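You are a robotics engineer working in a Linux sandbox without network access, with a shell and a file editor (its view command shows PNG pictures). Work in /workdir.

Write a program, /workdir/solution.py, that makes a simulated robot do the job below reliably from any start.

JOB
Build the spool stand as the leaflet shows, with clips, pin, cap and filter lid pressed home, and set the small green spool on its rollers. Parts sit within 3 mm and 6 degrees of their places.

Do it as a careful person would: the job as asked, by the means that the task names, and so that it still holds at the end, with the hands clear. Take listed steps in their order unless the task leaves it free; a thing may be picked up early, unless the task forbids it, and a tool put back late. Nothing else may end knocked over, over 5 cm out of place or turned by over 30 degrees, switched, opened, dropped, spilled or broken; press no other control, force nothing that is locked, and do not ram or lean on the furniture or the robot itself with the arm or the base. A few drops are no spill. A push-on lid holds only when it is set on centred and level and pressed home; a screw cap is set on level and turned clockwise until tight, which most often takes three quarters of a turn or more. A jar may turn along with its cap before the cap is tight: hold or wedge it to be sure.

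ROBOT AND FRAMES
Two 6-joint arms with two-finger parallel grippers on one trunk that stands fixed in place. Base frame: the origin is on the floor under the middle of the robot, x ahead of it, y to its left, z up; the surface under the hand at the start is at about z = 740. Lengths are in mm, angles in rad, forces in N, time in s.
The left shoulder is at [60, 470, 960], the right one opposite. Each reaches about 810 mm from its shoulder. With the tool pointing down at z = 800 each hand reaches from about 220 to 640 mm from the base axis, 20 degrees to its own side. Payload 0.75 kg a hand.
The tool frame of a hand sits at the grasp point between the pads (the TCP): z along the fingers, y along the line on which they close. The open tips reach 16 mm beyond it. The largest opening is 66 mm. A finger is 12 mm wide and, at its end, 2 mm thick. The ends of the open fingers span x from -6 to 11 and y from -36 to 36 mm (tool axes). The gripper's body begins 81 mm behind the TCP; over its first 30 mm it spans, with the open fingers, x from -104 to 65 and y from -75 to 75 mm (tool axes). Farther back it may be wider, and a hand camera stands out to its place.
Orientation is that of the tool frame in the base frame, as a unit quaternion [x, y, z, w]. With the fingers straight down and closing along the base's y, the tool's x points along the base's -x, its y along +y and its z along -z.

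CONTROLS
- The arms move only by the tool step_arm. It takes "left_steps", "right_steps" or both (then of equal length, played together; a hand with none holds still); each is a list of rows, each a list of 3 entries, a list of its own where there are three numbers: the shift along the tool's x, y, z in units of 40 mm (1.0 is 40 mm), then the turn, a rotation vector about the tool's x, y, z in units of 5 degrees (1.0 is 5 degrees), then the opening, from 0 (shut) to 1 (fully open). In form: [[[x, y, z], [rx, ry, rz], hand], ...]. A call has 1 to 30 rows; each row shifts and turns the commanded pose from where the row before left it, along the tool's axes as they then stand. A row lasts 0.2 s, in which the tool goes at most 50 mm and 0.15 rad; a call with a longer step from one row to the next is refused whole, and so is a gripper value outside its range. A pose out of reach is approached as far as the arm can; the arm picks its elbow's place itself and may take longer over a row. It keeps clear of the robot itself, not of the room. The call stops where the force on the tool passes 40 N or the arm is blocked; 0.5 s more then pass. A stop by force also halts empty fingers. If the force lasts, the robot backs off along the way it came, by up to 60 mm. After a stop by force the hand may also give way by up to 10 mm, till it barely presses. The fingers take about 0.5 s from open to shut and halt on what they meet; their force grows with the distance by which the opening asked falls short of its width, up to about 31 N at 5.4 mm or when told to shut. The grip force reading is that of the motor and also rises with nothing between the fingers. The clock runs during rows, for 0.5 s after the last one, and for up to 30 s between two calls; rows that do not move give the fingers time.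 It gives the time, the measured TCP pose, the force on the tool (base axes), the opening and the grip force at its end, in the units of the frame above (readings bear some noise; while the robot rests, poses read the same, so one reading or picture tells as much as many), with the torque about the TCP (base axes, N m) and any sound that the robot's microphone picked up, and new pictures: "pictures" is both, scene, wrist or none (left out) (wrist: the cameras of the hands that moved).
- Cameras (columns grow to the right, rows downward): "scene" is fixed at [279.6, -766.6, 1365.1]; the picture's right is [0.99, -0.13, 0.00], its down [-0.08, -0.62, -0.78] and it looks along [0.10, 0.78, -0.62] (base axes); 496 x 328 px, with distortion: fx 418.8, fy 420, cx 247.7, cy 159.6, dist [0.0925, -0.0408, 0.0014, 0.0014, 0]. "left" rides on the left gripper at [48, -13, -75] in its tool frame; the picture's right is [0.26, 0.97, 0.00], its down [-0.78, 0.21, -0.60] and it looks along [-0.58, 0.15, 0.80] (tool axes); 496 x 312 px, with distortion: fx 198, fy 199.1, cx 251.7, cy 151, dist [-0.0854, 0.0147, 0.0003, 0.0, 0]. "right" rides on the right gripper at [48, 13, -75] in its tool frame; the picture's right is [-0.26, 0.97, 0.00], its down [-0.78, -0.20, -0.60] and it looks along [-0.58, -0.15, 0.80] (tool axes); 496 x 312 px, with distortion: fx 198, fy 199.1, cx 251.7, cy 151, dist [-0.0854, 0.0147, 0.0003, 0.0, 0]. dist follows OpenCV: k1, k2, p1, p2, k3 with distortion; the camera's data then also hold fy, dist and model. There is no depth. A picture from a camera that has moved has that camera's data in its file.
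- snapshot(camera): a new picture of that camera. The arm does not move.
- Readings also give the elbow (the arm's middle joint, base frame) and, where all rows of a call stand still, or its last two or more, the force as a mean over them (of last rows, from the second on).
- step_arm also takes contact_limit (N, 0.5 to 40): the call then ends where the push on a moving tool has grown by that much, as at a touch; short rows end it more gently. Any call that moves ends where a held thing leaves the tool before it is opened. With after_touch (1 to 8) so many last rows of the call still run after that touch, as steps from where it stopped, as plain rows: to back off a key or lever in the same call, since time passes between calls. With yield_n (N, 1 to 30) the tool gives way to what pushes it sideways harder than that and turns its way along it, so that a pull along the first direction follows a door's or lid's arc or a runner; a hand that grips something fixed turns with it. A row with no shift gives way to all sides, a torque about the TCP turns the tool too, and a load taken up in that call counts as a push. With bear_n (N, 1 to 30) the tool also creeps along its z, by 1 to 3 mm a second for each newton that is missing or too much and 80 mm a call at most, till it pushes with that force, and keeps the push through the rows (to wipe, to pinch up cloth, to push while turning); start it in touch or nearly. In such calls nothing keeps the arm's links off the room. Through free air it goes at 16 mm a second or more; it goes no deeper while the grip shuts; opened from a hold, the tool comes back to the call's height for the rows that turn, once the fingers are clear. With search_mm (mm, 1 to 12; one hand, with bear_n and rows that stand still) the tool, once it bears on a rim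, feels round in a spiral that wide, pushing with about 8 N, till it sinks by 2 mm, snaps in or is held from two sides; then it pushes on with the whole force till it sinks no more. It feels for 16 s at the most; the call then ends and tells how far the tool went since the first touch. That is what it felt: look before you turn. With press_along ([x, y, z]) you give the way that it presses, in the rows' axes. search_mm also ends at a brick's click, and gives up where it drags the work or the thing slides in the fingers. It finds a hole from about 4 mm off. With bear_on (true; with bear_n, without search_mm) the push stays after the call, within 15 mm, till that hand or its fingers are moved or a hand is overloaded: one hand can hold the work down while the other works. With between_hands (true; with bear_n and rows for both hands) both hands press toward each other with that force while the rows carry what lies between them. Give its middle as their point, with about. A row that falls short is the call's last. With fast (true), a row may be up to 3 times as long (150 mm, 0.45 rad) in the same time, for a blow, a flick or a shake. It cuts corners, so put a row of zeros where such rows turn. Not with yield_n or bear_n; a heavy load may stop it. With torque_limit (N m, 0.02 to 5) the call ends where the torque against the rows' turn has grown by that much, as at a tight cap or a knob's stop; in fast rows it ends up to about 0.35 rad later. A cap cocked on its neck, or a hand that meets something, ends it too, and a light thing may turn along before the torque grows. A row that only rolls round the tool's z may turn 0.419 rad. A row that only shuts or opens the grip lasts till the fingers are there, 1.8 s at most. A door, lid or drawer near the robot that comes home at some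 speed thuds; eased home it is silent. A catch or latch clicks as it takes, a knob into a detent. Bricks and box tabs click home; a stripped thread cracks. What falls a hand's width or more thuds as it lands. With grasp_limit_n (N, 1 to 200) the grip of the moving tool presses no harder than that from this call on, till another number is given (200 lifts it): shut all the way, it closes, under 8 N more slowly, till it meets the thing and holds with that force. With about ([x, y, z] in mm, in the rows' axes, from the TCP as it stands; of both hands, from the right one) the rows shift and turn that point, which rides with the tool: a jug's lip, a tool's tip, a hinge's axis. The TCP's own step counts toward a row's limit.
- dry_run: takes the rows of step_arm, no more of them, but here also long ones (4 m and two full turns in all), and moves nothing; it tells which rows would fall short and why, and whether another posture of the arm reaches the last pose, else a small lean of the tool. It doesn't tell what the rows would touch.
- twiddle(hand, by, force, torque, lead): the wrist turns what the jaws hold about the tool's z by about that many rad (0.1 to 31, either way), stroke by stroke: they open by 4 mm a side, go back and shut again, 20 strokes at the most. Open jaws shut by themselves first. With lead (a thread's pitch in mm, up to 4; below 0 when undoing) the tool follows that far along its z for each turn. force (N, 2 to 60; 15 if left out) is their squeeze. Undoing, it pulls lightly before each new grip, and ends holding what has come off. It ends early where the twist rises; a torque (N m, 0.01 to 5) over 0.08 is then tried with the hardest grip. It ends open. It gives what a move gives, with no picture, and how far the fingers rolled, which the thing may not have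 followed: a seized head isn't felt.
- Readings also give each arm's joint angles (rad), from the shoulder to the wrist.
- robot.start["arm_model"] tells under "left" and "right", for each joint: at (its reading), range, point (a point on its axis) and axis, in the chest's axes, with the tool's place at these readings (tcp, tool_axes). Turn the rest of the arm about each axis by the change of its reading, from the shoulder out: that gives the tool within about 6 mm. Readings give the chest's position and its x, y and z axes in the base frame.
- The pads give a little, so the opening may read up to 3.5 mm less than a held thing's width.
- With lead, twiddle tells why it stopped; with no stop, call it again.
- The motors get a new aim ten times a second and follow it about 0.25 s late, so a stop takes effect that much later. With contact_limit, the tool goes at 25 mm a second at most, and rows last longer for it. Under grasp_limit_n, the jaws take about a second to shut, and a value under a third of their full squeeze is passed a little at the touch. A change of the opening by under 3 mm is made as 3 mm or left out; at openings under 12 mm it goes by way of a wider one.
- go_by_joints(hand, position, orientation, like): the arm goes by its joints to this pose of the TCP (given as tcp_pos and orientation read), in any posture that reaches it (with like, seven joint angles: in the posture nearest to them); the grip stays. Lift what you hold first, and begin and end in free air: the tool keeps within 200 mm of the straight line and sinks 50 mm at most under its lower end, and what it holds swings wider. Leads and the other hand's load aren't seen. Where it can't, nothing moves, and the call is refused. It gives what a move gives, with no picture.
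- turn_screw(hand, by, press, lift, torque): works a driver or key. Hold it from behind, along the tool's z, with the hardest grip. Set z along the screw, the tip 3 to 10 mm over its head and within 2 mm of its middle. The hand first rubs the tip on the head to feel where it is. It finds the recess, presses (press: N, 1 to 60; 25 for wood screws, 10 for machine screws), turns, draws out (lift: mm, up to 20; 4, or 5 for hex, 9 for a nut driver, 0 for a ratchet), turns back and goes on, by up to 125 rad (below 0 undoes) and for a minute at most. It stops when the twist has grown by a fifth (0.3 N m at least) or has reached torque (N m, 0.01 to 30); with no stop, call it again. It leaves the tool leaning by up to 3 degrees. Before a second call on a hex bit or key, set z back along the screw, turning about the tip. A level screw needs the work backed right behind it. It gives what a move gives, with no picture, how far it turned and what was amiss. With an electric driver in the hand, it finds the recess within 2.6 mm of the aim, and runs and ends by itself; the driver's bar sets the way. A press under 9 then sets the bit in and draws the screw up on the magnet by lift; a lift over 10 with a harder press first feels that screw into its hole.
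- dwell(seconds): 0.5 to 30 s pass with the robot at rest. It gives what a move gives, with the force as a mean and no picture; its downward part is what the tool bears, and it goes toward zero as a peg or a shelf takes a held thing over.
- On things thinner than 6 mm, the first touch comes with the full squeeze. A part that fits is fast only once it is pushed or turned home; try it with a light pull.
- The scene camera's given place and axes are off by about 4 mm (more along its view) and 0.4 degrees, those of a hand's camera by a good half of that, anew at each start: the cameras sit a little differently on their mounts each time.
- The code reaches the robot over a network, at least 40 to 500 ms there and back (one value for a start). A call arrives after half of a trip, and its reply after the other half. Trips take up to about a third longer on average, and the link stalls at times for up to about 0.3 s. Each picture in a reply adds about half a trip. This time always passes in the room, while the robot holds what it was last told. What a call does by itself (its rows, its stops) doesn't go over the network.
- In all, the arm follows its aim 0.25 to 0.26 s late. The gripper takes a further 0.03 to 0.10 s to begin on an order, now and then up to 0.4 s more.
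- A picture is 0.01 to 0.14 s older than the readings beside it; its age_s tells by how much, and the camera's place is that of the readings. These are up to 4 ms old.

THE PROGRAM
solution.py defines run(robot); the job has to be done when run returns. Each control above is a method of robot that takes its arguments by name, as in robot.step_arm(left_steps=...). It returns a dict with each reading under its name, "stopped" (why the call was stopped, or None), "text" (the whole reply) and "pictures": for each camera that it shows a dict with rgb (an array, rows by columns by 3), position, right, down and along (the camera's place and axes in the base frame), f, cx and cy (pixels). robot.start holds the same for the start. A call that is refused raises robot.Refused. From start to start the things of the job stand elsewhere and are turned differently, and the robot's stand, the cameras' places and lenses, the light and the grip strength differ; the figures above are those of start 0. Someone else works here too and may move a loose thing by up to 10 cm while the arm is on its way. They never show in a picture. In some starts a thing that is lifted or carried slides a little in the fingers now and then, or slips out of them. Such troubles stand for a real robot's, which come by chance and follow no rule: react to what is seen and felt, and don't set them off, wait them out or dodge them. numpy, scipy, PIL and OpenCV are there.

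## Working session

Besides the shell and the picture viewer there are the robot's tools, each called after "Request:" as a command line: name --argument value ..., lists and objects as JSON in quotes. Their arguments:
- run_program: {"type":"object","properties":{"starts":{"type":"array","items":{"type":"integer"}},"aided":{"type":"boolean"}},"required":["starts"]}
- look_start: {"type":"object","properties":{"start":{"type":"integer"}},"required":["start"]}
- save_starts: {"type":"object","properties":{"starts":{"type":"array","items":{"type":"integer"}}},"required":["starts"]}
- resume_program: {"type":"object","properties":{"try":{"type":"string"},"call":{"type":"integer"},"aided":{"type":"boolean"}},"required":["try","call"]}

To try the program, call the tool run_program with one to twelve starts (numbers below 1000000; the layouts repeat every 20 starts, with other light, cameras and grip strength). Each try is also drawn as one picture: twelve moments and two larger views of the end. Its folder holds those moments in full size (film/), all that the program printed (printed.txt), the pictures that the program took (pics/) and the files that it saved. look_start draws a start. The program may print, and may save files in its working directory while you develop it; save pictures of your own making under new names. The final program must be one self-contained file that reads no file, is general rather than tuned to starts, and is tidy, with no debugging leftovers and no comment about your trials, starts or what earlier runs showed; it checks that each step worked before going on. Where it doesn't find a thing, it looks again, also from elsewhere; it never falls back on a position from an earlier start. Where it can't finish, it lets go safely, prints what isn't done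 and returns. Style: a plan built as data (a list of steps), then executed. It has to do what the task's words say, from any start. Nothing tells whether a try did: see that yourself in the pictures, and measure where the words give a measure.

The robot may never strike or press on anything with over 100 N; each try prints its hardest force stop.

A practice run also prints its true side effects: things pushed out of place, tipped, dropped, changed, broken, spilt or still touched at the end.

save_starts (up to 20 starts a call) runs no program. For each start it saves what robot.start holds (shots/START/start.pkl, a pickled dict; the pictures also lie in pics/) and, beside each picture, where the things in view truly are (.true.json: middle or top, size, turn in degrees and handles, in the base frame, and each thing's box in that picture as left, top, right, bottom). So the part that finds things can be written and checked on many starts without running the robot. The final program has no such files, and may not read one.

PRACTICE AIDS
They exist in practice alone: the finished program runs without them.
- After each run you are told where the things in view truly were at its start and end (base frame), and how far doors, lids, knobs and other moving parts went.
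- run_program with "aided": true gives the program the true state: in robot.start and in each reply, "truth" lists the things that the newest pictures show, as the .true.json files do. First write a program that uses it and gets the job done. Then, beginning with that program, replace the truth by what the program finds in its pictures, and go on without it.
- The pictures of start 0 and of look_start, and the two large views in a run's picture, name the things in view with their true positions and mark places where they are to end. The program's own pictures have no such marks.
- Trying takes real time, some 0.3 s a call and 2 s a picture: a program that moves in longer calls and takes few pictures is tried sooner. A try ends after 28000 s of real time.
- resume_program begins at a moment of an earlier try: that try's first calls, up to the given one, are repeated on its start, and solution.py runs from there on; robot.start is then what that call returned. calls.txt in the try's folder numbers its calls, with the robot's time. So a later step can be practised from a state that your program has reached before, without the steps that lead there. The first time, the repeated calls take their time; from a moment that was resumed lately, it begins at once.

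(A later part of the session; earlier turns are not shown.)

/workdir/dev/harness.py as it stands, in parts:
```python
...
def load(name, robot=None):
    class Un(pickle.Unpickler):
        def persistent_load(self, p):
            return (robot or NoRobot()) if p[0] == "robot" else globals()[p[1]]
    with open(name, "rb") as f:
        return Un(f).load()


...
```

Request:
run_program --starts '[400,401,402,403,404,405,406,407,408,409,410,411]'

```text
start 400: the program ran to its end; ended at 650 s after 298 calls; force stops 0; side effects: none; picture: runs/038_start400/film.png
truly, at the start (base frame, mm): spool stand base middle [432.0, 56.0, 750.0], turned 91.0 degrees; side cheek middle [369.0, 394.0, 770.0], turned -84.0 degrees; spool roller middle [399.0, 308.0, 758.0], turned -84.0 degrees; side cheek middle [429.0, 400.0, 770.0], turned -84.0 degrees; spool roller middle [405.0, 253.0, 758.0], turned -84.0 degrees; filter pot middle [434.0, -185.0, 761.0], turned -75.0 degrees; filter wad middle [452.0, -253.0, 759.0], turned -75.0 degrees; guide pulley middle [524.0, -234.0, 751.0], turned -75.0 degrees; small green spool middle [519.0, 357.0, 814.0], turned -84.0 degrees; axle clip middle [360.0, -199.0, 756.0], turned -75.0 degrees; axle clip middle [374.0, -252.0, 756.0], turned -75.0 degrees; axle clip middle [388.0, -305.0, 756.0], turned -75.0 degrees; axle clip middle [402.0, -358.0, 756.0], turned -75.0 degrees; filter lid middle [471.0, -325.0, 752.0], turned -75.0 degrees; pulley pin middle [507.0, -166.0, 764.0], turned -75.0 degrees; pin cap middle [543.0, -306.0, 751.0], turned -75.0 degrees
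truly, at the end (base frame, mm): spool stand base middle [418.0, -13.0, 750.0], turned -25.0 degrees; side cheek middle [361.0, -23.0, 772.0], turned -25.0 degrees; spool roller middle [410.0, -9.0, 780.0], turned 155.0 degrees; filter pot middle [464.0, -35.0, 763.0], turned -60.0 degrees; guide pulley middle [509.0, -56.0, 767.0], turned 62.0 degrees; small green spool middle [376.0, 10.0, 851.0], turned -25.0 degrees; axle clip middle [395.0, -40.0, 798.0], turned 155.0 degrees; axle clip middle [326.0, -7.0, 798.0], turned 154.0 degrees; filter lid middle [464.0, -35.0, 782.0], turned -30.0 degrees; pin cap middle [510.0, -56.0, 783.0], turned -35.0 degrees; spool stand parts tray middle [460.0, 349.0, 746.0], turned -84.0 degrees; spool stand fittings tray middle [454.0, -263.0, 748.0], turned -75.0 degrees

start 401: the program ran to its end; ended at 717 s after 349 calls; force stops 0; side effects: none; picture: runs/038_start401/film.png
truly, at the start (base frame, mm): spool stand base middle [476.0, 100.0, 750.0], turned -74.0 degrees; side cheek middle [331.0, 474.0, 770.0], turned -85.0 degrees; spool roller middle [359.0, 387.0, 758.0], turned -85.0 degrees; side cheek middle [391.0, 479.0, 770.0], turned -85.0 degrees; spool roller middle [364.0, 332.0, 758.0], turned -85.0 degrees; filter pot middle [389.0, -148.0, 761.0], turned -75.0 degrees; filter wad middle [407.0, -215.0, 759.0], turned -75.0 degrees; guide pulley middle [480.0, -195.0, 751.0], turned -75.0 degrees; small green spool middle [481.0, 434.0, 814.0], turned -85.0 degrees; axle clip middle [315.0, -163.0, 756.0], turned -75.0 degrees; axle clip middle [330.0, -216.0, 756.0], turned -75.0 degrees; axle clip middle [344.0, -269.0, 756.0], turned -75.0 degrees; axle clip middle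 [359.0, -322.0, 756.0], turned -75.0 degrees; filter lid middle [427.0, -287.0, 752.0], turned -75.0 degrees; pulley pin middle [461.0, -128.0, 764.0], turned -75.0 degrees; pin cap middle [500.0, -267.0, 751.0], turned -75.0 degrees
truly, at the end (base frame, mm): spool stand base middle [385.0, 28.0, 750.0], turned -28.0 degrees; side cheek middle [328.0, 19.0, 772.0], turned -28.0 degrees; side cheek middle [360.0, 80.0, 772.0], turned 152.0 degrees; spool roller middle [377.0, 31.0, 780.0], turned 152.0 degrees; filter pot middle [431.0, 4.0, 763.0], turned -75.0 degrees; guide pulley middle [474.0, -19.0, 767.0], turned 78.0 degrees; small green spool middle [344.0, 49.0, 851.0], turned -28.0 degrees; axle clip middle [361.0, 2.0, 798.0], turned 151.0 degrees; axle clip middle [294.0, 37.0, 798.0], turned -27.0 degrees; filter lid middle [431.0, 4.0, 782.0], turned -50.0 degrees; pin cap middle [474.0, -20.0, 783.0], turned -47.0 degrees; spool stand parts tray middle [421.0, 427.0, 746.0], turned -85.0 degrees; spool stand fittings tray middle [416.0, -222.0, 748.0], turned -75.0 degrees

start 402: the program ran to its end; ended at 576 s after 291 calls; force stops 0; side effects: none; picture: runs/038_start402/film.png
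truly, at the start (base frame, mm): spool stand base middle [427.0, 53.0, 750.0], turned 108.0 degrees; side cheek middle [290.0, 416.0, 770.0], turned -85.0 degrees; spool roller middle [317.0, 329.0, 758.0], turned -85.0 degrees; side cheek middle [350.0, 421.0, 770.0], turned -85.0 degrees; spool roller middle [322.0, 274.0, 758.0], turned -85.0 degrees; filter pot middle [350.0, -186.0, 761.0], turned -94.0 degrees; filter wad middle [345.0, -256.0, 759.0], turned -94.0 degrees; guide pulley middle [420.0, -261.0, 751.0], turned -94.0 degrees; small green spool middle [439.0, 375.0, 814.0], turned -85.0 degrees; axle clip middle [275.0, -177.0, 756.0], turned -94.0 degrees; axle clip middle [272.0, -231.0, 756.0], turned -94.0 degrees; axle clip middle [268.0, -286.0, 756.0], turned -94.0 degrees; axle clip middle [265.0, -341.0, 756.0], turned -94.0 degrees; filter lid middle [341.0, -331.0, 752.0], turned -94.0 degrees; pulley pin middle [425.0, -191.0, 764.0], turned -94.0 degrees; pin cap middle [415.0, -336.0, 751.0], turned -94.0 degrees
truly, at the end (base frame, mm): spool stand base middle [328.0, 0.0, 750.0], turned -17.0 degrees; side cheek middle [273.0, -18.0, 772.0], turned -17.0 degrees; filter pot middle [377.0, -15.0, 763.0], turned -82.0 degrees; guide pulley middle [424.0, -30.0, 767.0], turned -88.0 degrees; small green spool middle [282.0, 14.0, 851.0], turned -17.0 degrees; axle clip middle [309.0, -29.0, 798.0], turned 163.0 degrees; axle clip middle [236.0, -7.0, 798.0], turned 161.0 degrees; filter lid middle [377.0, -15.0, 782.0], turned -65.0 degrees; pin cap middle [424.0, -30.0, 784.0], turned -68.0 degrees; spool stand parts tray middle [379.0, 368.0, 746.0], turned -85.0 degrees; spool stand fittings tray middle [350.0, -267.0, 748.0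], turned -94.0 degrees

start 403: the program ran to its end; ended at 667 s after 317 calls; force stops 0; side effects: none; picture: runs/038_start403/film.png
truly, at the start (base frame, mm): spool stand base middle [486.0, 37.0, 750.0], turned 67.0 degrees; side cheek middle [345.0, 430.0, 770.0], turned -87.0 degrees; spool roller middle [369.0, 342.0, 758.0], turned -87.0 degrees; side cheek middle [405.0, 433.0, 770.0], turned -87.0 degrees; spool roller middle [372.0, 287.0, 758.0], turned -87.0 degrees; filter pot middle [432.0, -186.0, 761.0], turned -80.0 degrees; filter wad middle [443.0, -255.0, 759.0], turned -80.0 degrees; guide pulley middle [517.0, -242.0, 751.0], turned -80.0 degrees; small green spool middle [493.0, 383.0, 814.0], turned -87.0 degrees; axle clip middle [357.0, -193.0, 756.0], turned -80.0 degrees; axle clip middle [366.0, -247.0, 756.0], turned -80.0 degrees; axle clip middle [375.0, -302.0, 756.0], turned -80.0 degrees; axle clip middle [384.0, -356.0, 756.0], turned -80.0 degrees; filter lid middle [456.0, -329.0, 752.0], turned -80.0 degrees; pulley pin middle [506.0, -173.0, 764.0], turned -80.0 degrees; pin cap middle [530.0, -316.0, 751.0], turned -80.0 degrees
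truly, at the end (base frame, mm): spool stand base middle [421.0, -18.0, 750.0], turned -29.0 degrees; side cheek middle [363.0, -25.0, 772.0], turned -29.0 degrees; spool roller middle [413.0, -14.0, 780.0], turned 151.0 degrees; side cheek middle [396.0, 34.0, 772.0], turned 151.0 degrees; spool roller middle [346.0, 23.0, 780.0], turned 151.0 degrees; filter pot middle [465.0, -44.0, 763.0], turned -69.0 degrees; guide pulley middle [509.0, -67.0, 767.0], turned 59.0 degrees; small green spool middle [380.0, 5.0, 851.0], turned 151.0 degrees; axle clip middle [396.0, -43.0, 798.0], turned 149.0 degrees; axle clip middle [330.0, -6.0, 798.0], turned 152.0 degrees; axle clip middle [363.0, 53.0, 798.0], turned -28.0 degrees; axle clip middle [429.0, 16.0, 798.0], turned -28.0 degrees; filter lid middle [465.0, -44.0, 782.0], turned -33.0 degrees; pin cap middle [509.0, -67.0, 783.0], turned -48.0 degrees; spool stand parts tray middle [425.0, 335.0, 746.0], turned -81.0 degrees; spool stand fittings tray middle [447.0, -267.0, 748.0], turned -80.0 degrees

start 404: the program ran to its end; ended at 640 s after 288 calls; force stops 0; side effects: none; picture: runs/038_start404/film.png
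truly, at the start (base frame, mm): spool stand base middle [482.0, -9.0, 750.0], turned 106.0 degrees; side cheek middle [381.0, 361.0, 770.0], turned -93.0 degrees; spool roller middle [396.0, 271.0, 758.0], turned -93.0 degrees; side cheek middle [441.0, 358.0, 770.0], turned -93.0 degrees; spool roller middle [393.0, 216.0, 758.0], turned -93.0 degrees; filter pot middle [456.0, -255.0, 761.0], turned -98.0 degrees; filter wad middle [446.0, -325.0, 759.0], turned -98.0 degrees; guide pulley middle [520.0, -335.0, 751.0], turned -98.0 degrees; small green spool middle [523.0, 299.0, 814.0], turned -93.0 degrees; axle clip middle [383.0, -239.0, 756.0], turned -98.0 degrees; axle clip middle [375.0, -294.0, 756.0], turned -98.0 degrees; axle clip middle [367.0, -348.0, 756.0], turned -98.0 degrees; axle clip middle [359.0, -403.0, 756.0], turned -98.0 degrees; filter lid middle [435.0, -399.0, 752.0], turned -98.0 degrees; pulley pin middle [530.0, -266.0, 764.0], turned -98.0 degrees; pin cap middle [509.0, -410.0, 751.0], turned -98.0 degrees
truly, at the end (base frame, mm): spool stand base middle [361.0, -50.0, 750.0], turned -95.0 degrees; side cheek middle [399.0, -6.0, 772.0], turned -95.0 degrees; side cheek middle [331.0, 1.0, 772.0], turned 85.0 degrees; spool roller middle [362.0, -41.0, 780.0], turned -96.0 degrees; filter pot middle [356.0, -101.0, 763.0], turned -80.0 degrees; guide pulley middle [353.0, -150.0, 767.0], turned -54.0 degrees; small green spool middle [366.0, -3.0, 851.0], turned -96.0 degrees; axle clip middle [335.0, 39.0, 798.0], turned -95.0 degrees; axle clip middle [396.0, -44.0, 798.0], turned -96.0 degrees; axle clip middle [328.0, -37.0, 798.0], turned -96.0 degrees; filter lid middle [356.0, -101.0, 782.0], turned -62.0 degrees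; pin cap middle [352.0, -150.0, 783.0], turned -55.0 degrees; spool stand fittings tray middle [447.0, -336.0, 748.0], turned -98.0 degrees; spool stand parts tray middle [463.0, 302.0, 746.0], turned -93.0 degrees

start 405: the program ran to its end; ended at 544 s after 261 calls; force stops 0; side effects: none; picture: runs/038_start405/film.png
truly, at the start (base frame, mm): spool stand base middle [409.0, 137.0, 750.0], turned -95.0 degrees; side cheek middle [311.0, 520.0, 770.0], turned -86.0 degrees; spool roller middle [337.0, 432.0, 758.0], turned -86.0 degrees; side cheek middle [371.0, 524.0, 770.0], turned -86.0 degrees; spool roller middle [341.0, 378.0, 758.0], turned -86.0 degrees; filter pot middle [420.0, -88.0, 761.0], turned -87.0 degrees; filter wad middle [424.0, -158.0, 759.0], turned -87.0 degrees; guide pulley middle [498.0, -154.0, 751.0], turned -87.0 degrees; small green spool middle [460.0, 476.0, 814.0], turned -86.0 degrees; axle clip middle [345.0, -87.0, 756.0], turned -87.0 degrees; axle clip middle [348.0, -142.0, 756.0], turned -87.0 degrees; axle clip middle [350.0, -197.0, 756.0], turned -87.0 degrees; axle clip middle [353.0, -252.0, 756.0], turned -87.0 degrees; filter lid middle [427.0, -233.0, 752.0], turned -87.0 degrees; pulley pin middle [495.0, -84.0, 764.0], turned -87.0 degrees; pin cap middle [502.0, -229.0, 751.0], turned -87.0 degrees
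truly, at the end (base frame, mm): spool stand base middle [356.0, 7.0, 750.0], turned -1.0 degrees; side cheek middle [308.0, -26.0, 772.0], turned 179.0 degrees; spool roller middle [271.0, 8.0, 780.0], turned -1.0 degrees; filter pot middle [408.0, 6.0, 763.0], turned -66.0 degrees; guide pulley middle [457.0, 5.0, 767.0], turned -91.0 degrees; small green spool middle [309.0, 8.0, 851.0], turned -1.0 degrees; axle clip middle [346.0, -27.0, 798.0], turned 178.0 degrees; axle clip middle [270.0, -26.0, 798.0], turned 178.0 degrees; filter lid middle [408.0, 6.0, 782.0], turned -53.0 degrees; pin cap middle [457.0, 5.0, 783.0], turned -49.0 degrees; spool stand parts tray middle [400.0, 471.0, 746.0], turned -86.0 degrees; spool stand fittings tray middle [426.0, -174.0, 748.0], turned -87.0 degrees

start 406: the program ran to its end; ended at 772 s after 349 calls; force stops 0; side effects: none; picture: runs/038_start406/film.png
truly, at the start (base frame, mm): spool stand base middle [450.0, 57.0, 750.0], turned 21.0 degrees; side cheek middle [402.0, 399.0, 770.0], turned -88.0 degrees; spool roller middle [425.0, 311.0, 758.0], turned -88.0 degrees; side cheek middle [461.0, 401.0, 770.0], turned -88.0 degrees; spool roller middle [427.0, 256.0, 758.0], turned -88.0 degrees; filter pot middle [485.0, -136.0, 761.0], turned -96.0 degrees; filter wad middle [478.0, -206.0, 759.0], turned -96.0 degrees; guide pulley middle [553.0, -214.0, 751.0], turned -96.0 degrees; small green spool middle [548.0, 351.0, 814.0], turned -88.0 degrees; axle clip middle [411.0, -123.0, 756.0], turned -96.0 degrees; axle clip middle [406.0, -178.0, 756.0], turned -96.0 degrees; axle clip middle [400.0, -233.0, 756.0], turned -96.0 degrees; axle clip middle [394.0, -288.0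, 756.0], turned -96.0 degrees; filter lid middle [470.0, -280.0, 752.0], turned -96.0 degrees; pulley pin middle [560.0, -144.0, 764.0], turned -96.0 degrees; pin cap middle [545.0, -288.0, 751.0], turned -96.0 degrees
truly, at the end (base frame, mm): spool stand base middle [407.0, -6.0, 750.0], turned -20.0 degrees; side cheek middle [351.0, -22.0, 772.0], turned -20.0 degrees; spool roller middle [398.0, -4.0, 780.0], turned 160.0 degrees; filter pot middle [455.0, -24.0, 763.0], turned -93.0 degrees; guide pulley middle [502.0, -40.0, 767.0], turned 175.0 degrees; small green spool middle [363.0, 10.0, 851.0], turned -20.0 degrees; axle clip middle [387.0, -35.0, 798.0], turned 160.0 degrees; axle clip middle [315.0, -9.0, 798.0], turned 159.0 degrees; filter lid middle [455.0, -24.0, 782.0], turned -66.0 degrees; pin cap middle [502.0, -40.0, 783.0], turned -77.0 degrees; spool stand parts tray middle [488.0, 347.0, 746.0], turned -88.0 degrees; spool stand fittings tray middle [479.0, -219.0, 748.0], turned -96.0 degrees

start 407: the program ran to its end; ended at 707 s after 309 calls; force stops 0; side effects: none; picture: runs/038_start407/film.png
truly, at the start (base frame, mm): spool stand base middle [428.0, -7.0, 750.0], turned 112.0 degrees; side cheek middle [311.0, 330.0, 770.0], turned -78.0 degrees; spool roller middle [349.0, 247.0, 758.0], turned -78.0 degrees; side cheek middle [369.0, 342.0, 770.0], turned -78.0 degrees; spool roller middle [361.0, 193.0, 758.0], turned -78.0 degrees; filter pot middle [410.0, -217.0, 761.0], turned -83.0 degrees; filter wad middle [419.0, -287.0, 759.0], turned -83.0 degrees; guide pulley middle [494.0, -277.0, 751.0], turned -83.0 degrees; small green spool middle [464.0, 308.0, 814.0], turned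 -78.0 degrees; axle clip middle [335.0, -222.0, 756.0], turned -83.0 degrees; axle clip middle [342.0, -277.0, 756.0], turned -83.0 degrees; axle clip middle [350.0, -331.0, 756.0], turned -83.0 degrees; axle clip middle [357.0, -386.0, 756.0], turned -83.0 degrees; filter lid middle [429.0, -361.0, 752.0], turned -83.0 degrees; pulley pin middle [485.0, -208.0, 764.0], turned -83.0 degrees; pin cap middle [504.0, -351.0, 751.0], turned -83.0 degrees
truly, at the end (base frame, mm): spool stand base middle [379.0, -33.0, 750.0], turned -14.0 degrees; side cheek middle [324.0, -54.0, 772.0], turned -14.0 degrees; spool roller middle [296.0, -12.0, 780.0], turned -14.0 degrees; side cheek middle [341.0, 11.0, 772.0], turned 166.0 degrees; spool roller middle [369.0, -31.0, 780.0], turned 166.0 degrees; filter pot middle [428.0, -46.0, 763.0], turned -78.0 degrees; guide pulley middle [476.0, -57.0, 767.0], turned -77.0 degrees; small green spool middle [418.0, 48.0, 800.0], turned -16.0 degrees; axle clip middle [377.0, 1.0, 798.0], turned 165.0 degrees; axle clip middle [303.0, 19.0, 798.0], turned 166.0 degrees; axle clip middle [361.0, -63.0, 798.0], turned 164.0 degrees; axle clip middle [287.0, -45.0, 798.0], turned 166.0 degrees; filter lid middle [428.0, -46.0, 782.0], turned -49.0 degrees; pin cap middle [476.0, -58.0, 783.0], turned -60.0 degrees; spool stand parts tray middle [406.0, 294.0, 746.0], turned -78.0 degrees; spool stand fittings tray middle [423.0, -298.0, 748.0], turned -82.0 degrees

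start 408: the program ran to its end; ended at 653 s after 282 calls; force stops 0; side effects: none; picture: runs/038_start408/film.png
truly, at the start (base frame, mm): spool stand base middle [447.0, 13.0, 750.0], turned 153.0 degrees; side cheek middle [361.0, 335.0, 770.0], turned -80.0 degrees; spool roller middle [396.0, 251.0, 758.0], turned -80.0 degrees; side cheek middle [420.0, 346.0, 770.0], turned -80.0 degrees; spool roller middle [406.0, 197.0, 758.0], turned -80.0 degrees; filter pot middle [433.0, -193.0, 761.0], turned -82.0 degrees; filter wad middle [442.0, -263.0, 759.0], turned -82.0 degrees; guide pulley middle [517.0, -253.0, 751.0], turned -82.0 degrees; small green spool middle [513.0, 309.0, 814.0], turned -80.0 degrees; axle clip middle [358.0, -198.0, 756.0], turned -82.0 degrees; axle clip middle [365.0, -253.0, 756.0], turned -82.0 degrees; axle clip middle [373.0, -307.0, 756.0], turned -82.0 degrees; axle clip middle [380.0, -362.0, 756.0], turned -82.0 degrees; filter lid middle [452.0, -337.0, 752.0], turned -82.0 degrees; pulley pin middle [507.0, -183.0, 764.0], turned -82.0 degrees; pin cap middle [527.0, -327.0, 751.0], turned -82.0 degrees
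truly, at the end (base frame, mm): spool stand base middle [429.0, -19.0, 750.0], turned -44.0 degrees; side cheek middle [371.0, -10.0, 772.0], turned -45.0 degrees; spool roller middle [367.0, 41.0, 780.0], turned -44.0 degrees; side cheek middle [419.0, 38.0, 772.0], turned -45.0 degrees; spool roller middle [423.0, -13.0, 780.0], turned 136.0 degrees; filter pot middle [466.0, -55.0, 763.0], turned -91.0 degrees; guide pulley middle [500.0, -90.0, 767.0], turned 32.0 degrees; small green spool middle [394.0, 13.0, 851.0], turned -44.0 degrees; axle clip middle [344.0, 17.0, 798.0], turned -45.0 degrees; axle clip middle [398.0, -37.0, 798.0], turned -44.0 degrees; filter lid middle [466.0, -55.0, 782.0], turned -56.0 degrees; pin cap middle [499.0, -90.0, 784.0], turned -45.0 degrees; spool stand fittings tray middle [447.0, -272.0, 748.0], turned -82.0 degrees; spool stand parts tray middle [454.0, 297.0, 746.0], turned -80.0 degrees

start 409: the program ran to its end; ended at 637 s after 286 calls; force stops 0; side effects: none; picture: runs/038_start409/film.png
truly, at the start (base frame, mm): spool stand base middle [422.0, 25.0, 750.0], turned 23.0 degrees; side cheek middle [312.0, 371.0, 770.0], turned -88.0 degrees; spool roller middle [334.0, 282.0, 758.0], turned -88.0 degrees; side cheek middle [372.0, 372.0, 770.0], turned -88.0 degrees; spool roller middle [336.0, 227.0, 758.0], turned -88.0 degrees; filter pot middle [395.0, -166.0, 761.0], turned -92.0 degrees; filter wad middle [393.0, -236.0, 759.0], turned -92.0 degrees; guide pulley middle [468.0, -239.0, 751.0], turned -92.0 degrees; small green spool middle [458.0, 321.0, 814.0], turned -88.0 degrees; axle clip middle [320.0, -159.0, 756.0], turned -92.0 degrees; axle clip middle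 [318.0, -214.0, 756.0], turned -92.0 degrees; axle clip middle [317.0, -269.0, 756.0], turned -92.0 degrees; axle clip middle [315.0, -324.0, 756.0], turned -92.0 degrees; filter lid middle [390.0, -311.0, 752.0], turned -92.0 degrees; pulley pin middle [470.0, -169.0, 764.0], turned -92.0 degrees; pin cap middle [465.0, -314.0, 751.0], turned -92.0 degrees
truly, at the end (base frame, mm): spool stand base middle [389.0, -10.0, 750.0], turned -22.0 degrees; side cheek middle [332.0, -23.0, 772.0], turned -22.0 degrees; spool roller middle [380.0, -7.0, 780.0], turned 158.0 degrees; filter pot middle [436.0, -30.0, 763.0], turned -75.0 degrees; guide pulley middle [482.0, -47.0, 767.0], turned 66.0 degrees; small green spool middle [345.0, 9.0, 851.0], turned -22.0 degrees; axle clip middle [367.0, -37.0, 798.0], turned 157.0 degrees; axle clip middle [297.0, -9.0, 798.0], turned 157.0 degrees; filter lid middle [436.0, -30.0, 782.0], turned -53.0 degrees; pin cap middle [482.0, -47.0, 783.0], turned -73.0 degrees; spool stand parts tray middle [398.0, 318.0, 746.0], turned -88.0 degrees; spool stand fittings tray middle [396.0, -248.0, 748.0], turned -92.0 degrees

start 410: the program ran to its end; ended at 622 s after 319 calls; force stops 0; side effects: none; picture: runs/038_start410/film.png
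truly, at the start (base frame, mm): spool stand base middle [416.0, 19.0, 750.0], turned 26.0 degrees; side cheek middle [348.0, 370.0, 770.0], turned -95.0 degrees; spool roller middle [359.0, 280.0, 758.0], turned -95.0 degrees; side cheek middle [407.0, 364.0, 770.0], turned -95.0 degrees; spool roller middle [354.0, 225.0, 758.0], turned -95.0 degrees; filter pot middle [394.0, -228.0, 761.0], turned -77.0 degrees; filter wad middle [410.0, -296.0, 759.0], turned -77.0 degrees; guide pulley middle [483.0, -279.0, 751.0], turned -77.0 degrees; small green spool middle [487.0, 303.0, 814.0], turned -95.0 degrees; axle clip middle [320.0, -240.0, 756.0], turned -77.0 degrees; axle clip middle [333.0, -294.0, 756.0], turned -77.0 degrees; axle clip middle [345.0, -347.0, 756.0], turned -77.0 degrees; axle clip middle [358.0, -401.0, 756.0], turned -77.0 degrees; filter lid middle [428.0, -369.0, 752.0], turned -77.0 degrees; pulley pin middle [467.0, -211.0, 764.0], turned -77.0 degrees; pin cap middle [501.0, -352.0, 751.0], turned -77.0 degrees
truly, at the end (base frame, mm): spool stand base middle [380.0, -28.0, 750.0], turned -25.0 degrees; side cheek middle [323.0, -40.0, 772.0], turned -24.0 degrees; spool roller middle [372.0, -24.0, 780.0], turned 155.0 degrees; filter pot middle [427.0, -49.0, 763.0], turned -58.0 degrees; guide pulley middle [471.0, -70.0, 767.0], turned -84.0 degrees; small green spool middle [337.0, -8.0, 851.0], turned -25.0 degrees; axle clip middle [357.0, -55.0, 798.0], turned 156.0 degrees; axle clip middle [288.0, -24.0, 798.0], turned -25.0 degrees; filter lid middle [427.0, -49.0, 782.0], turned -36.0 degrees; pin cap middle [471.0, -70.0, 783.0], turned -52.0 degrees; spool stand fittings tray middle [416.0, -305.0, 748.0], turned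 -77.0 degrees; spool stand parts tray middle [427.0, 308.0, 746.0], turned -96.0 degrees

start 411: the program ran to its end; ended at 579 s after 289 calls; force stops 0; side effects: none; picture: runs/038_start411/film.png
truly, at the start (base frame, mm): spool stand base middle [473.0, 44.0, 750.0], turned -91.0 degrees; side cheek middle [366.0, 410.0, 770.0], turned -95.0 degrees; spool roller middle [379.0, 319.0, 758.0], turned -95.0 degrees; side cheek middle [426.0, 405.0, 770.0], turned -95.0 degrees; spool roller middle [374.0, 265.0, 758.0], turned -95.0 degrees; filter pot middle [446.0, -149.0, 761.0], turned -87.0 degrees; filter wad middle [450.0, -219.0, 759.0], turned -87.0 degrees; guide pulley middle [525.0, -215.0, 751.0], turned -87.0 degrees; small green spool middle [506.0, 345.0, 814.0], turned -95.0 degrees; axle clip middle [371.0, -148.0, 756.0], turned -87.0 degrees; axle clip middle [374.0, -203.0, 756.0], turned -87.0 degrees; axle clip middle [377.0, -258.0, 756.0], turned -87.0 degrees; axle clip middle [379.0, -313.0, 756.0], turned -87.0 degrees; filter lid middle [454.0, -294.0, 752.0], turned -87.0 degrees; pulley pin middle [521.0, -146.0, 764.0], turned -87.0 degrees; pin cap middle [529.0, -290.0, 751.0], turned -87.0 degrees
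truly, at the end (base frame, mm): spool stand base middle [416.0, 4.0, 750.0], turned -24.0 degrees; side cheek middle [359.0, -8.0, 772.0], turned -24.0 degrees; spool roller middle [408.0, 7.0, 780.0], turned 156.0 degrees; filter pot middle [463.0, -17.0, 763.0], turned -59.0 degrees; guide pulley middle [508.0, -37.0, 767.0], turned -89.0 degrees; small green spool middle [374.0, 25.0, 851.0], turned -24.0 degrees; axle clip middle [394.0, -24.0, 798.0], turned 155.0 degrees; axle clip middle [325.0, 7.0, 798.0], turned 156.0 degrees; filter lid middle [463.0, -17.0, 782.0], turned -44.0 degrees; pin cap middle [508.0, -37.0, 783.0], turned -71.0 degrees; spool stand parts tray middle [446.0, 349.0, 746.0], turned -95.0 degrees; spool stand fittings tray middle [454.0, -230.0, 748.0], turned -87.0 degrees
```

```bash
cd /workdir && python3 tmp/sum.py 038 | grep -vE '^\s*$|things' | sed -E 's/\([lr][0-9]+,0\/0\)//g'; grep -v '^\s*$' runs/038_start407/printed.txt | awk '/== spool/{f=1} f' | cut -c1-220
```

```text
## 038_start400
   30:cheek(l5,5/5).ttt 44:cheek.<4,-2,5>tt.<4,-3,5>t?0.<6,-4,8>tttt 66:roller(l7,0/10).t.tttt 84:roller.tttt 99:clip(r53,10/10*).ttpppp.tpp 121:clip(r53,10/10*).tppp 135:clip.tt.tt.tt.ttppp 163:clip.tpp 178:filter(r28,5/5).tt 191:wad(r69,10/10)A..ttt 206:lid(r16,10/10).tpp 219:pin(r58,10/10).ttpp 234:pulley(r64,5/5).ts.ts 252:cap(r34,10/10).tp 266:spool 
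   !281 forget holder [345.2 224.3 744. ]
  ?0.?0tt
## 038_start401
   34:cheek.ttt 48:cheek(l7,10/10).ttt.ttt 70:roller.tttt 84:roller.tttt 100:clip(l55,30/30).ttpp 114:clip(r52,15/15*).ttpppp.tppp 137:clip.ttppp 155:clip.ttt.ttpppp 176:filter(r28,5/5).t.ttt 192:wad(r69,10/10).<-6,-2,-2>t 
   !wad in the pot, attempt 1: the part has shifted in the fingers
   214:wad(r69,10/10).ttt 227:lid(r15,10/10).tsppTp 252:pin(r55,5/5).ttpp 266:pulley(r62,5/5).ts.ts 284:cap(r31,10/10).tt.ttpp 307:spool?0.?0tt 
   !spool on the rollers, attempt 1: the part sits off its middle
   324:spool.?0tt
## 038_start402
   37:cheek.tt 52:cheek(l8,10/10).ttt 66:roller.tttt 81:roller.tttt 98:clip?10.ttpp 113:clip.ttpp 129:clip.ttpp 146:clip.ttp 161:filter.tt 173:wad 
   !wad in the pot, attempt 1: the part is not as it was
   174:wad.<-3,7,3>ttt.<-3,7,4>tttt 194:lid.tspp 209:pin.tsppTpp 239:pulley.ts 251:cap.tpp 267:spool.?0ttt
## 038_start403
   34:cheek(l6,5/5).<-0,6,1>ttttt 50:cheek.t.<-6,11,-9>.<-6,11,-10>ttt 
   !cheek in its slot, attempt 1: the part stands proud of its place
   69:cheek(l7,10/10).<3,7,4>ttt 84:roller(l6,0/10) 
   ! 91 forget roller [366.1 292.3 758.4]
   !roller in its notches, attempt 1: the part is not in the fingers
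   92:roller(l10,5/7).tttt 107:roller 
   !110 spot False
  H 
   !111 forget roller [370.  344.9 757.9]
   !roller in its notches, attempt 1: the part is not as it was
   111:roller.tttt 126:clip(r53,10/10*).ttpp 141:clip(r53,10/10*).ttpp 156:clip.ttpp 171:clip.ttpp 187:filter(r26,5/5).tt 199:wad(r69,10/10)S.<1,4,5>.<0,6,4>tt.<0,5,4>ttt 218:lid(r16,10/10).tp 230:pin(r55,5/5).tsppTpp 253:pulley(r61,5/5).ts.ttt 273:cap(r31,10/10).tp 286:spool(l5,5/5)AS?0.<-18,10,-6>t.<-30,9,-29> 
   !300 reseat inf -> 4
  .<-30,11,-27>tt
## 038_start404
   43:cheek(l9,10/10)?0.tttt 62:cheek(l6,5/5).ttt 79:roller(l7,0/10).tttt 93:roller.tttt 108:clip(r33,5/5)A.t.ttpp 127:clip.ttpp 142:clip.ttpp 159:clip.tpp 173:filter.t.t.tt 192:wad.ttt 205:lid.ts 217:pin.tspp 236:pulley.ttt 252:cap.tpp 265:spool(l7,5/5)?0.ttt
## 038_start405
   36:cheek.ttt 50:cheek.ttt 64:roller.tttt 79:roller(l7,5/5).tttt 93:clip.tppp 110:clip.ttpp 126:clip.ttpp 140:clip.ttpp 154:filter(r26,5/5).tt 166:wad(r69,5/5).ttt 179:lid(r15,5/5).ts 191:pin(r59,10/10).tspp 207:pulley(r65,10/10).ttt 222:cap(r35,10/10).ttpp 236:spool?0.?0tt
## 038_start406
   38:cheek.ttt.ttt 59:cheek(l6,5/5).tt.ttt 78:roller(l5,0/5).tttt 94:roller.tttt 108:clip(r52,10/10*).ttpppp.tppp 131:clip(r34,5/5).ttpppp 150:clip.ttpp 167:clip.tt.ttpppp 188:filter(r27,5/5).tt 200:wad(r69,10/10)A.tt.ttt 218:lid(r16,10/10).ts.ts.tsp 246:pin(r58,10/10).tsppTpp 277:pulley(r65,10/10).ts.ts 295:cap(r33,10/10).tt.tt.tt.tpp 325:spool?0.?0tt
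## 038_start407
   29:cheek(l9,10/10).ttt 43:cheek.ttt 57:roller(l7,0/10).tttt 73:roller.tttt 87:clip.?01ttp 101:clip.tpp 114:clip.ttpp 129:clip.ttpp 145:filter.t.tt 161:wad.tt.tttt 182:lid.ts 195:pin.tspp 211:pulley.ttt 227:cap(r24,5/5).tp 241:spool(l6,5/5) 
   !254 forget spool [328.9 -26.7 906.9]
   !spool on the rollers, attempt 1: the part is not in the fingers
   !283 recalibrated 1.00
   !292 recalibrated 0.90
   !spool on the rollers, attempt 2: the part is nowhere to be seen
   !Giving up: the part is nowhere to be seen. Not done: spool on the rollers.
## 038_start408
   49:cheek(l4,5/5).ttttt 67:cheek(l7,10/10)?0.tttt 84:roller(l8,0/10).t.tttt 101:roller.tttt 116:clip(r59,15/15*).t.ttppp 135:clip(r56,10/10*).tppp 149:clip.tpp 162:clip.ttpp 176:filter(r24,5/5).tt 188:wad(r67,5/5).tttt 202:lid(r14,5/5).tp 214:pin.tsppL 230:pulley.ttt 247:cap(r25,5/5).ttp 261:spool(l6,5/5)?0.?0tt
## 038_start409
   32:cheek.ttt 46:cheek(l8,10/10).ttt.ttt 66:roller(l5,0/5).tttt 81:roller.tttt 96:clip(r39,10/10).ttpp 111:clip 
   !clip over an axle, attempt 1: the part is not as it was
   112:clip.tpp 125:clip.tpp 140:clip.ttpp 155:filter.tt 170:wad(r67,5/5) 
   !wad in the pot, attempt 1: the part is not as it was
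   171:wad(r67,5/5).tt 183:lid(r13,5/5).tsppTpp 207:pin(r52,5/5).tspp 224:pulley.ts.ts 245:cap(r28,5/5).tpp 263:spool?0.?0ttt
## 038_start410
   32:cheek.ttt.ttt 53:cheek(l6,5/5).ttt 68:roller(l5,0/5).tt.<-1,1,-10>.<-1,0,-9>tttt 87:roller.tttt 101:clip.ttpp 116:clip.ttpppp.ttpppp.tt.tppp 151:clip.ttpp 165:clip.tttppp 184:filter.t.t.tt 202:wad.ttt 216:lid 
   !221 forget lid [ 425.6 -369.5  742.3]
   !lid on the pot, attempt 1: the part is no longer there
   222:lid.tspp 238:pin.tsppTppp 265:pulley.tttt 282:cap..ttp 297:spool?0.?0tt
## 038_start411
   33:cheek.ttt 51:cheek(l6,5/5).ttt 66:roller(l4,0/5).tt.tttt 84:roller.tttt 100:clip(r57,15/15*).tpp 114:clip(r54,10/10*).ttpp 130:clip.tpp 145:clip.ttpp 159:filter(r31,10/10).tt 172:wad(r71,10/10)A.ttt 185:lid(r18,10/10).ts.<2,3,9>tp 204:pin(r61,10/10).tsppTpp 228:pulley(r70,15/15).ts.ts 246:cap(r36,15/15).tt.tpp 268:spool.tt
241 == spool on the rollers left price 6 lean 5/5
243 hover True 0.97 [1.2 1.6 2.3 | 0.0 -0.1 0.1]
244 around True 1.00 [-0.2 0.6 0.3 | -0.1 -0.0 -0.2]
249 shut 44.6 33.3 True 1.00 [-0.3 -0.7 -0.0 | 0.0 0.0 -0.0]
254 forget spool [328.9 -26.7 906.9]
spool on the rollers, attempt 1: the part is not in the fingers
283 recalibrated 1.00
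289 found holder [ 472.1 -221.1  744. ] 0.70 0.51
292 recalibrated 0.90
spool on the rollers, attempt 2: the part is nowhere to be seen
Giving up: the part is nowhere to be seen. Not done: spool on the rollers.
.
```

View /workdir/runs/038_start407/film.png

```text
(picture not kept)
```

```bash
cd /workdir && python3 - <<'E'
import pickle,numpy as np
np.set_printoptions(suppress=True,precision=1,linewidth=200)
for run,a,b in (('038_start407',243,256),('038_start403',86,92),('038_start403',288,304)):
    R=pickle.load(open(f'runs/{run}/replies.pkl','rb'))
    print(run)
    for c,name,k,r in R[1:]:
        if a<=c<=b:
            rows=k.get('left_steps') or k.get('right_steps') or []
            t=' / '.join(l for l in r['text'].split('\n') if not l.startswith(('left_','right_','chest','time_s')) and 'picture' not in l and 'stops so far' not in l and 'joints allow' not in l)
            print(c,name,'L' if 'left_steps' in k else 'R',len(rows),r['time_s'],np.array(r['left_tcp_pos']),r['left_opening'],r['left_finger_force'],np.array(r['left_contact_force']),t[:200])
E
ls runs/038_start407/ | grep -E 'v02[45]'
```

```text
038_start407
243 step_arm L 14 495.4 [462.1 309.6 907.4] 65.6 0.0 [1.1 0.2 2.7] 
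244 step_arm L 5 497.4 [463.9 309.1 859.5] 65.6 0.1 [ 0.2 -1.8  2.8] 
245 step_arm L 2 498.6 [464.1 311.6 858.1] 65.6 0.0 [ 6.6 -3.3 -0.5] 
246 step_arm L 2 499.7 [465.9 309.7 860.4] 65.6 0.0 [ 3.5 -0.5 -3.2] 
247 step_arm L 2 500.8 [462.5 310.4 857.7] 65.6 0.0 [ 9.3 -3.4 -2.6] 
248 step_arm L 2 501.8 [463.6 310.4 859.5] 65.6 0.1 [ 0.2  1.7 -4.4] 
249 step_arm L 3 503.0 [463.9 309.9 859.8] 44.6 33.3 [ 0.1 -0.6  0.5] 
250 step_arm L 3 505.0 [463.6 309.5 888.7] 44.6 33.2 [ 2.6 -0.3 -0.3] 
251 step_arm L 14 509.0 [334.9 -15.5 950.1] 0.0 25.9 [ 2.3 -5.1  1.7] stopped in row 14 (left hand): the held thing left the tool; the commanded pose is now the measured one
252 step_arm L 2 510.1 [335.  -14.8 950.3] 0.0 25.6 [-2.2  3.1 -2.8] 
253 step_arm L 3 511.3 [335.1 -14.2 952. ] 57.0 0.0 [-3.6  7.3 -4.1] 
254 step_arm L 4 512.7 [ 335.9  -16.1 1006.9] 57.0 0.0 [-1.9  3.6  0.9] 
255 step_arm L 2 513.9 [ 329.1   -4.8 1002.3] 57.0 0.1 [ 0.8 -1.9 -4.4] 
256 go_by_joints R 0 514.8 [ 330.4   -6.5 1002.3] 57.0 0.0 [  8.9 -14.2   3.6] 
038_start403
86 step_arm L 6 211.9 [374.8 293.9 779.6] 44.4 0.0 [-7.   2.5 22.4] 
87 step_arm L 2 213.2 [375.2 293.7 779.4] 44.4 0.0 [-5.1  0.4 23.4] 
88 step_arm L 3 214.3 [377.2 294.9 784.7] 0.0 26.2 [-0.6  2.7  7. ] 
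89 step_arm L 2 215.7 [376.5 295.6 784.8] 0.0 26.3 [ 2.5 -0.5 -1.2] 
90 step_arm L 3 216.8 [375.5 295.8 785. ] 33.9 0.1 [-1.1 -0.4 -2.4] 
91 step_arm L 4 218.2 [375.9 295.5 832.1] 33.9 0.0 [ 0.7  0.6 -4.8] 
92 step_arm L 10 220.8 [289.7 300.3 880.3] 33.9 0.0 [ 3.3 -2.4 -1. ] 
038_start403
288 step_arm L 15 601.4 [491.2 382.  906.4] 65.5 0.0 [ 1.  -1.2  3.8] 
289 step_arm L 5 603.4 [485.1 383.8 862.9] 65.5 0.1 [ 1.4 -0.2  2.3] 
290 step_arm L 2 604.9 [485.1 382.1 861. ] 65.5 0.1 [-9.1  2.9  1.2] 
291 step_arm L 3 606.0 [484.8 381.9 861.3] 45.8 33.4 [-4.   0.6 -0.3] 
292 step_arm L 3 607.7 [482.5 383.2 883.8] 44.8 29.9 [ 0.1 -0.9 -9.5] 
293 step_arm L 15 611.3 [380.    7.1 941.1] 44.8 29.9 [-11.5  16.4  -5.8] 
294 step_arm R 21 616.4 [380.7   6.6 941. ] 44.8 29.8 [-9.  12.4 -5.4] 
295 step_arm R 21 621.9 [381.2   6.4 940.9] 44.8 29.8 [-6.8 10.3 -4.8] 
296 step_arm L 4 626.0 [375.1  11.4 935.5] 44.8 29.6 [-11.5  15.   -4.6] 
297 step_arm L 2 627.4 [373.5  10.7 934.6] 44.8 30.4 [ 11.2 -15.    6.4] 
298 step_arm L 2 628.3 [371.5  12.1 933.9] 44.8 29.5 [ 11.3 -14.4   5.9] 
299 step_arm L 3 629.5 [368.4  12.2 932. ] 44.8 29.8 [ 4.6 -7.7 14.1] 
300 step_arm L 4 630.9 [371.2  12.9 958.5] 44.8 29.9 [-12.2  18.2  -8.1] 
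301 step_arm L 29 640.3 [377.2  11.8 953.9] 44.8 30.0 [ 2.  -3.8 -0.1] 
302 step_arm L 3 644.4 [380.1   5.3 947.4] 44.8 29.1 [-8.6 11.9 -5.6] 
303 step_arm L 2 645.7 [378.    7.7 937.7] 44.8 29.6 [ 1.8 -1.5 -0.1] 
304 step_arm L 2 646.7 [377.9   7.9 936. ] 44.8 29.7 [-1.1  2.4 -1.4] 
v0241_cap_left.jpg
v0241_cap_left.pkl
v0243_spool_hover.jpg
v0243_spool_hover.pkl
v0244_spool_around.jpg
v0244_spool_around.pkl
v0249_spool_shut.jpg
v0249_spool_shut.pkl
v0257_stock.jpg
v0258_stock.jpg
v0259_stock.jpg
```

```bash
cd /workdir && grep -v '^\s*$' runs/038_start403/printed.txt | awk '$1>=84 && $1<=114' | cut -c1-170; python3 - <<'E'
import cv2,glob,numpy as np
fs=sorted(glob.glob('/workdir/runs/038_start403/v008[5-9]*.jpg'))+sorted(glob.glob('/workdir/runs/038_start403/v009[0-3]*.jpg'))
print(fs)
ims=[cv2.resize(cv2.imread(f),None,fx=.7,fy=.7) for f in fs[:4]]
cv2.imwrite('/workdir/tmp/m.png',np.vstack([np.hstack(ims[:2]),np.hstack(ims[2:4])]))
E
```

```text
 84 left True 0.79 [-0.4 1.0 -0.9 | 1.3 0.2 0.1] 
 84 == roller in its notches left price 6 lean 0/10
 85 hover True 0.89 [-9.7 9.3 0.5 | 0.0 -0.3 4.6]
 86 around True 0.82 [-8.3 5.4 -12.4 | 1.0 2.4 0.5]
 88 shut 0.0 26.2 True 0.71 [-7.7 -3.1 -17.6 | 0.8 3.6 1.3]
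 91 forget roller [366.1 292.3 758.4]
 92 found roller [365.8 293.9 758. ] 0.85 0.87
 92 found roller [374.6 239.3 758. ] 0.78 0.90
 92 == roller in its notches left price 10 lean 5/7
 93 hover True 0.87 [-0.4 -0.6 0.1 | 0.0 -0.0 0.0]
 94 around True 0.82 [0.0 -2.9 1.8 | 0.0 -0.2 -0.8]
 97 shut 20.6 33.0 True 0.76 [0.8 0.1 1.1 | -0.0 -0.5 -0.3]
 99 seat 0.99 [-2.1 2.0 57.1 | 0.6 0.6 0.1]
 99 load 0.90 [-0.9 -0.1 -1.1 | 0.1 -0.1 0.1]
100 seat 0.98 [-0.4 -0.5 35.4 | 0.5 -0.0 -0.1]
101 try 27.5 [-1.1 -0.0 23.1 | -0.3 0.1 -0.1] [ 1.9 -3.   2. ] 
102 try 17.9 [0.0 -1.1 15.4 | -0.3 0.1 -0.1] [-11.3  15.2   0.8] 
103 try 10.2 [-0.6 -1.0 6.3 | -0.5 0.1 0.0] [ 1.7 -1.9  2.9] 
104 try 2.5 [0.1 -0.9 -0.2 | -0.4 0.0 0.0] [-9.3 13.2  3.1] 
107 left True 0.91 [0.7 -1.1 -0.5 | 0.4 -0.2 0.3] 
107 == roller in its notches left price 6 lean 0/0
110 spot False
111 hover False 0.00 [0.0 0.0 0.0 | 0.0 0.0 0.0]
111 forget roller [370.  344.9 757.9]
111 == roller in its notches left price 3 lean 0/0
112 hover True 0.85 [-0.1 -0.2 0.1 | 0.0 -0.1 0.3]
113 around True 0.83 [1.7 1.2 2.0 | -0.1 -0.2 0.2]
['/workdir/runs/038_start403/v0085_roller_hover.jpg', '/workdir/runs/038_start403/v0086_roller_around.jpg', '/workdir/runs/038_start403/v0088_roller_shut.jpg', '/workdir/runs/038_start403/v0092_stock.jpg', '/workdir/runs/038_start403/v0093_roller_hover.jpg']
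```

View /workdir/tmp/m.png

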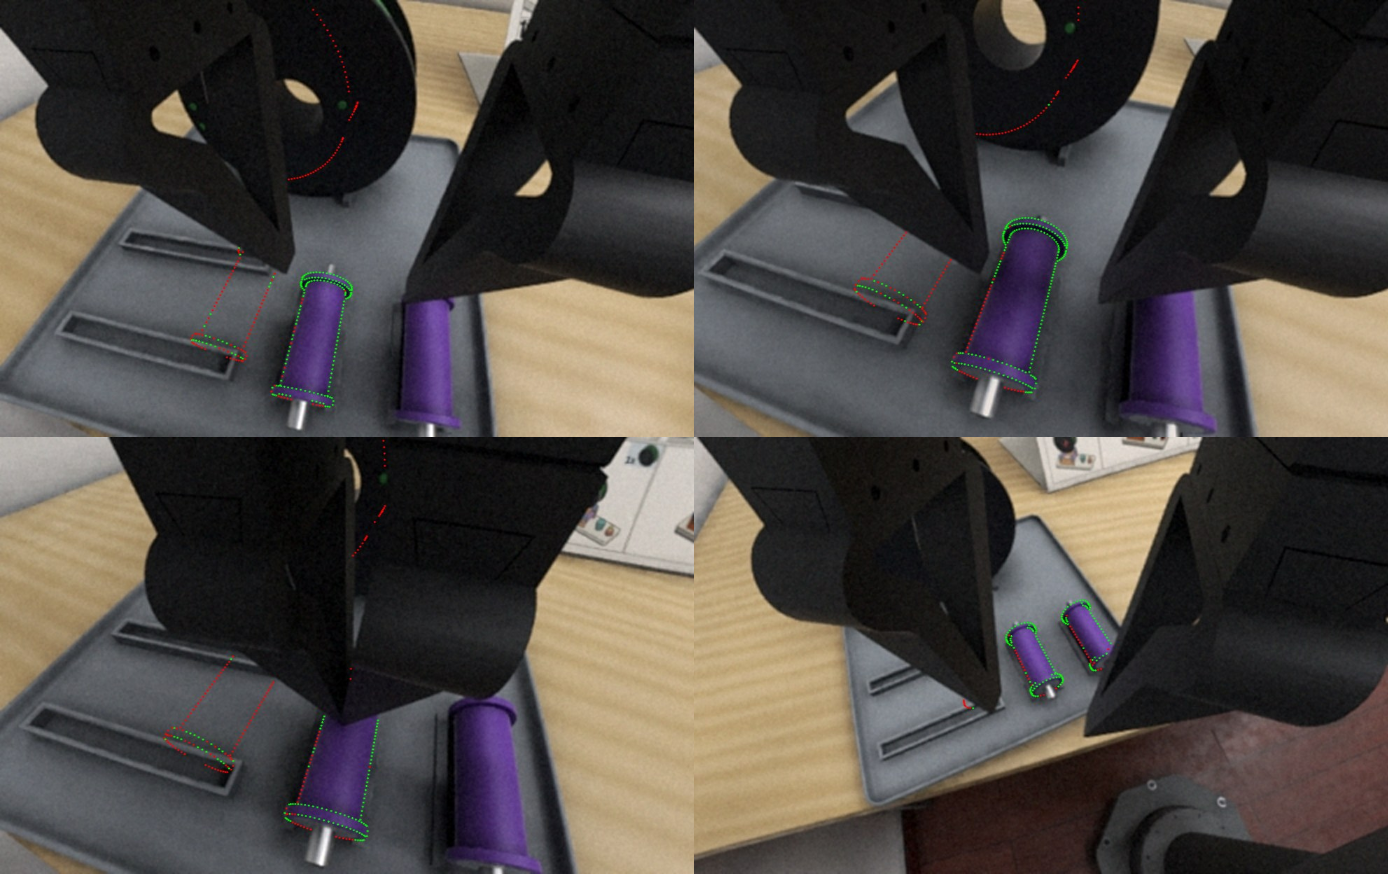

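```bash
cd /workdir && python3 - <<'E'
import glob,re,numpy as np
rows=[]
for d in sorted(glob.glob('runs/03[5-8]_*/')):
    cur=None
    for l in open(d+'printed.txt'):
        w=l.split()
        if len(w)>2 and w[1]=='==': cur=w[2]
        if len(w)>2 and w[1]=='hover' and w[2]=='True':
            v=[float(x) for x in re.findall(r'-?[\d.]+',l.split('[')[1])]
            rows.append((np.hypot(v[0],v[1]),abs(v[5]),cur,d[5:-1],w[0]))
a=np.array([r[0] for r in rows]);print(len(a),np.percentile(a,[50,90,95,98,99]).round(1))
for r in sorted(rows,reverse=True)[:36]: print('%.1f %.1f'%r[:2],*r[2:],end=' | ')
print()
for r in sorted([r for r in rows if r[2] in('cheek','roller','spool')],key=lambda r:-r[1])[:10]: print('%.1f %.1f'%r[:2],*r[2:],end=' | ')
E
```

```text
737 [ 0.4  3.6  4.7 11.9 30.2]
81.6 1.7 wad 035_start67 186 | 67.8 0.1 wad 038_start409 171 | 67.4 5.8 wad 036_start90 165 | 56.2 4.6 cap 036_start77 222 | 55.8 8.6 wad 038_start402 174 | 41.9 2.0 cap 036_start77 223 | 32.1 1.7 lid 037_start101 448 | 31.5 0.0 pulley 035_start69 286 | 27.9 0.0 pulley 035_start69 287 | 26.1 7.8 clip 036_start88 225 | 14.0 1.5 pin 036_start85 211 | 13.4 4.6 roller 038_start403 85 | 13.0 0.1 pulley 036_start85 243 | 12.7 2.9 cap 036_start85 263 | 12.1 3.5 wad 036_start85 182 | 11.8 0.1 lid 036_start85 195 | 10.9 0.1 clip 036_start85 154 | 10.6 1.2 clip 036_start85 138 | 9.4 1.8 clip 036_start85 105 | 9.0 0.2 clip 036_start85 122 | 8.3 11.6 clip 036_start88 276 | 7.7 1.7 spool 038_start403 288 | 6.3 0.6 pin 038_start405 194 | 6.1 0.1 pulley 037_start100 437 | 6.0 0.1 pulley 038_start405 210 | 5.8 0.0 filter 038_start405 155 | 5.5 2.5 cap 038_start405 223 | 5.4 4.9 cap 036_start75 226 | 5.3 0.2 cheek 037_start100 65 | 5.2 0.0 lid 038_start405 180 | 5.1 0.1 filter 037_start100 286 | 5.0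 0.3 cheek 035_start64 85 | 5.0 0.3 cheek 038_start404 63 | 5.0 2.4 wad 038_start405 167 | 5.0 0.5 filter 036_start78 170 | 4.9 0.3 spool 036_start85 279 | 
13.4 4.6 roller 038_start403 85 | 3.9 2.5 spool 036_start76 435 | 2.2 1.8 roller 038_start408 85 | 7.7 1.7 spool 038_start403 288 | 3.9 1.6 roller 035_start63 117 | 2.8 1.3 roller 036_start78 70 | 0.8 1.3 roller 037_start96 113 | 2.1 1.2 roller 038_start402 67 | 3.1 1.0 cheek 038_start406 60 | 0.6 1.0 roller 038_start408 102 | 
```

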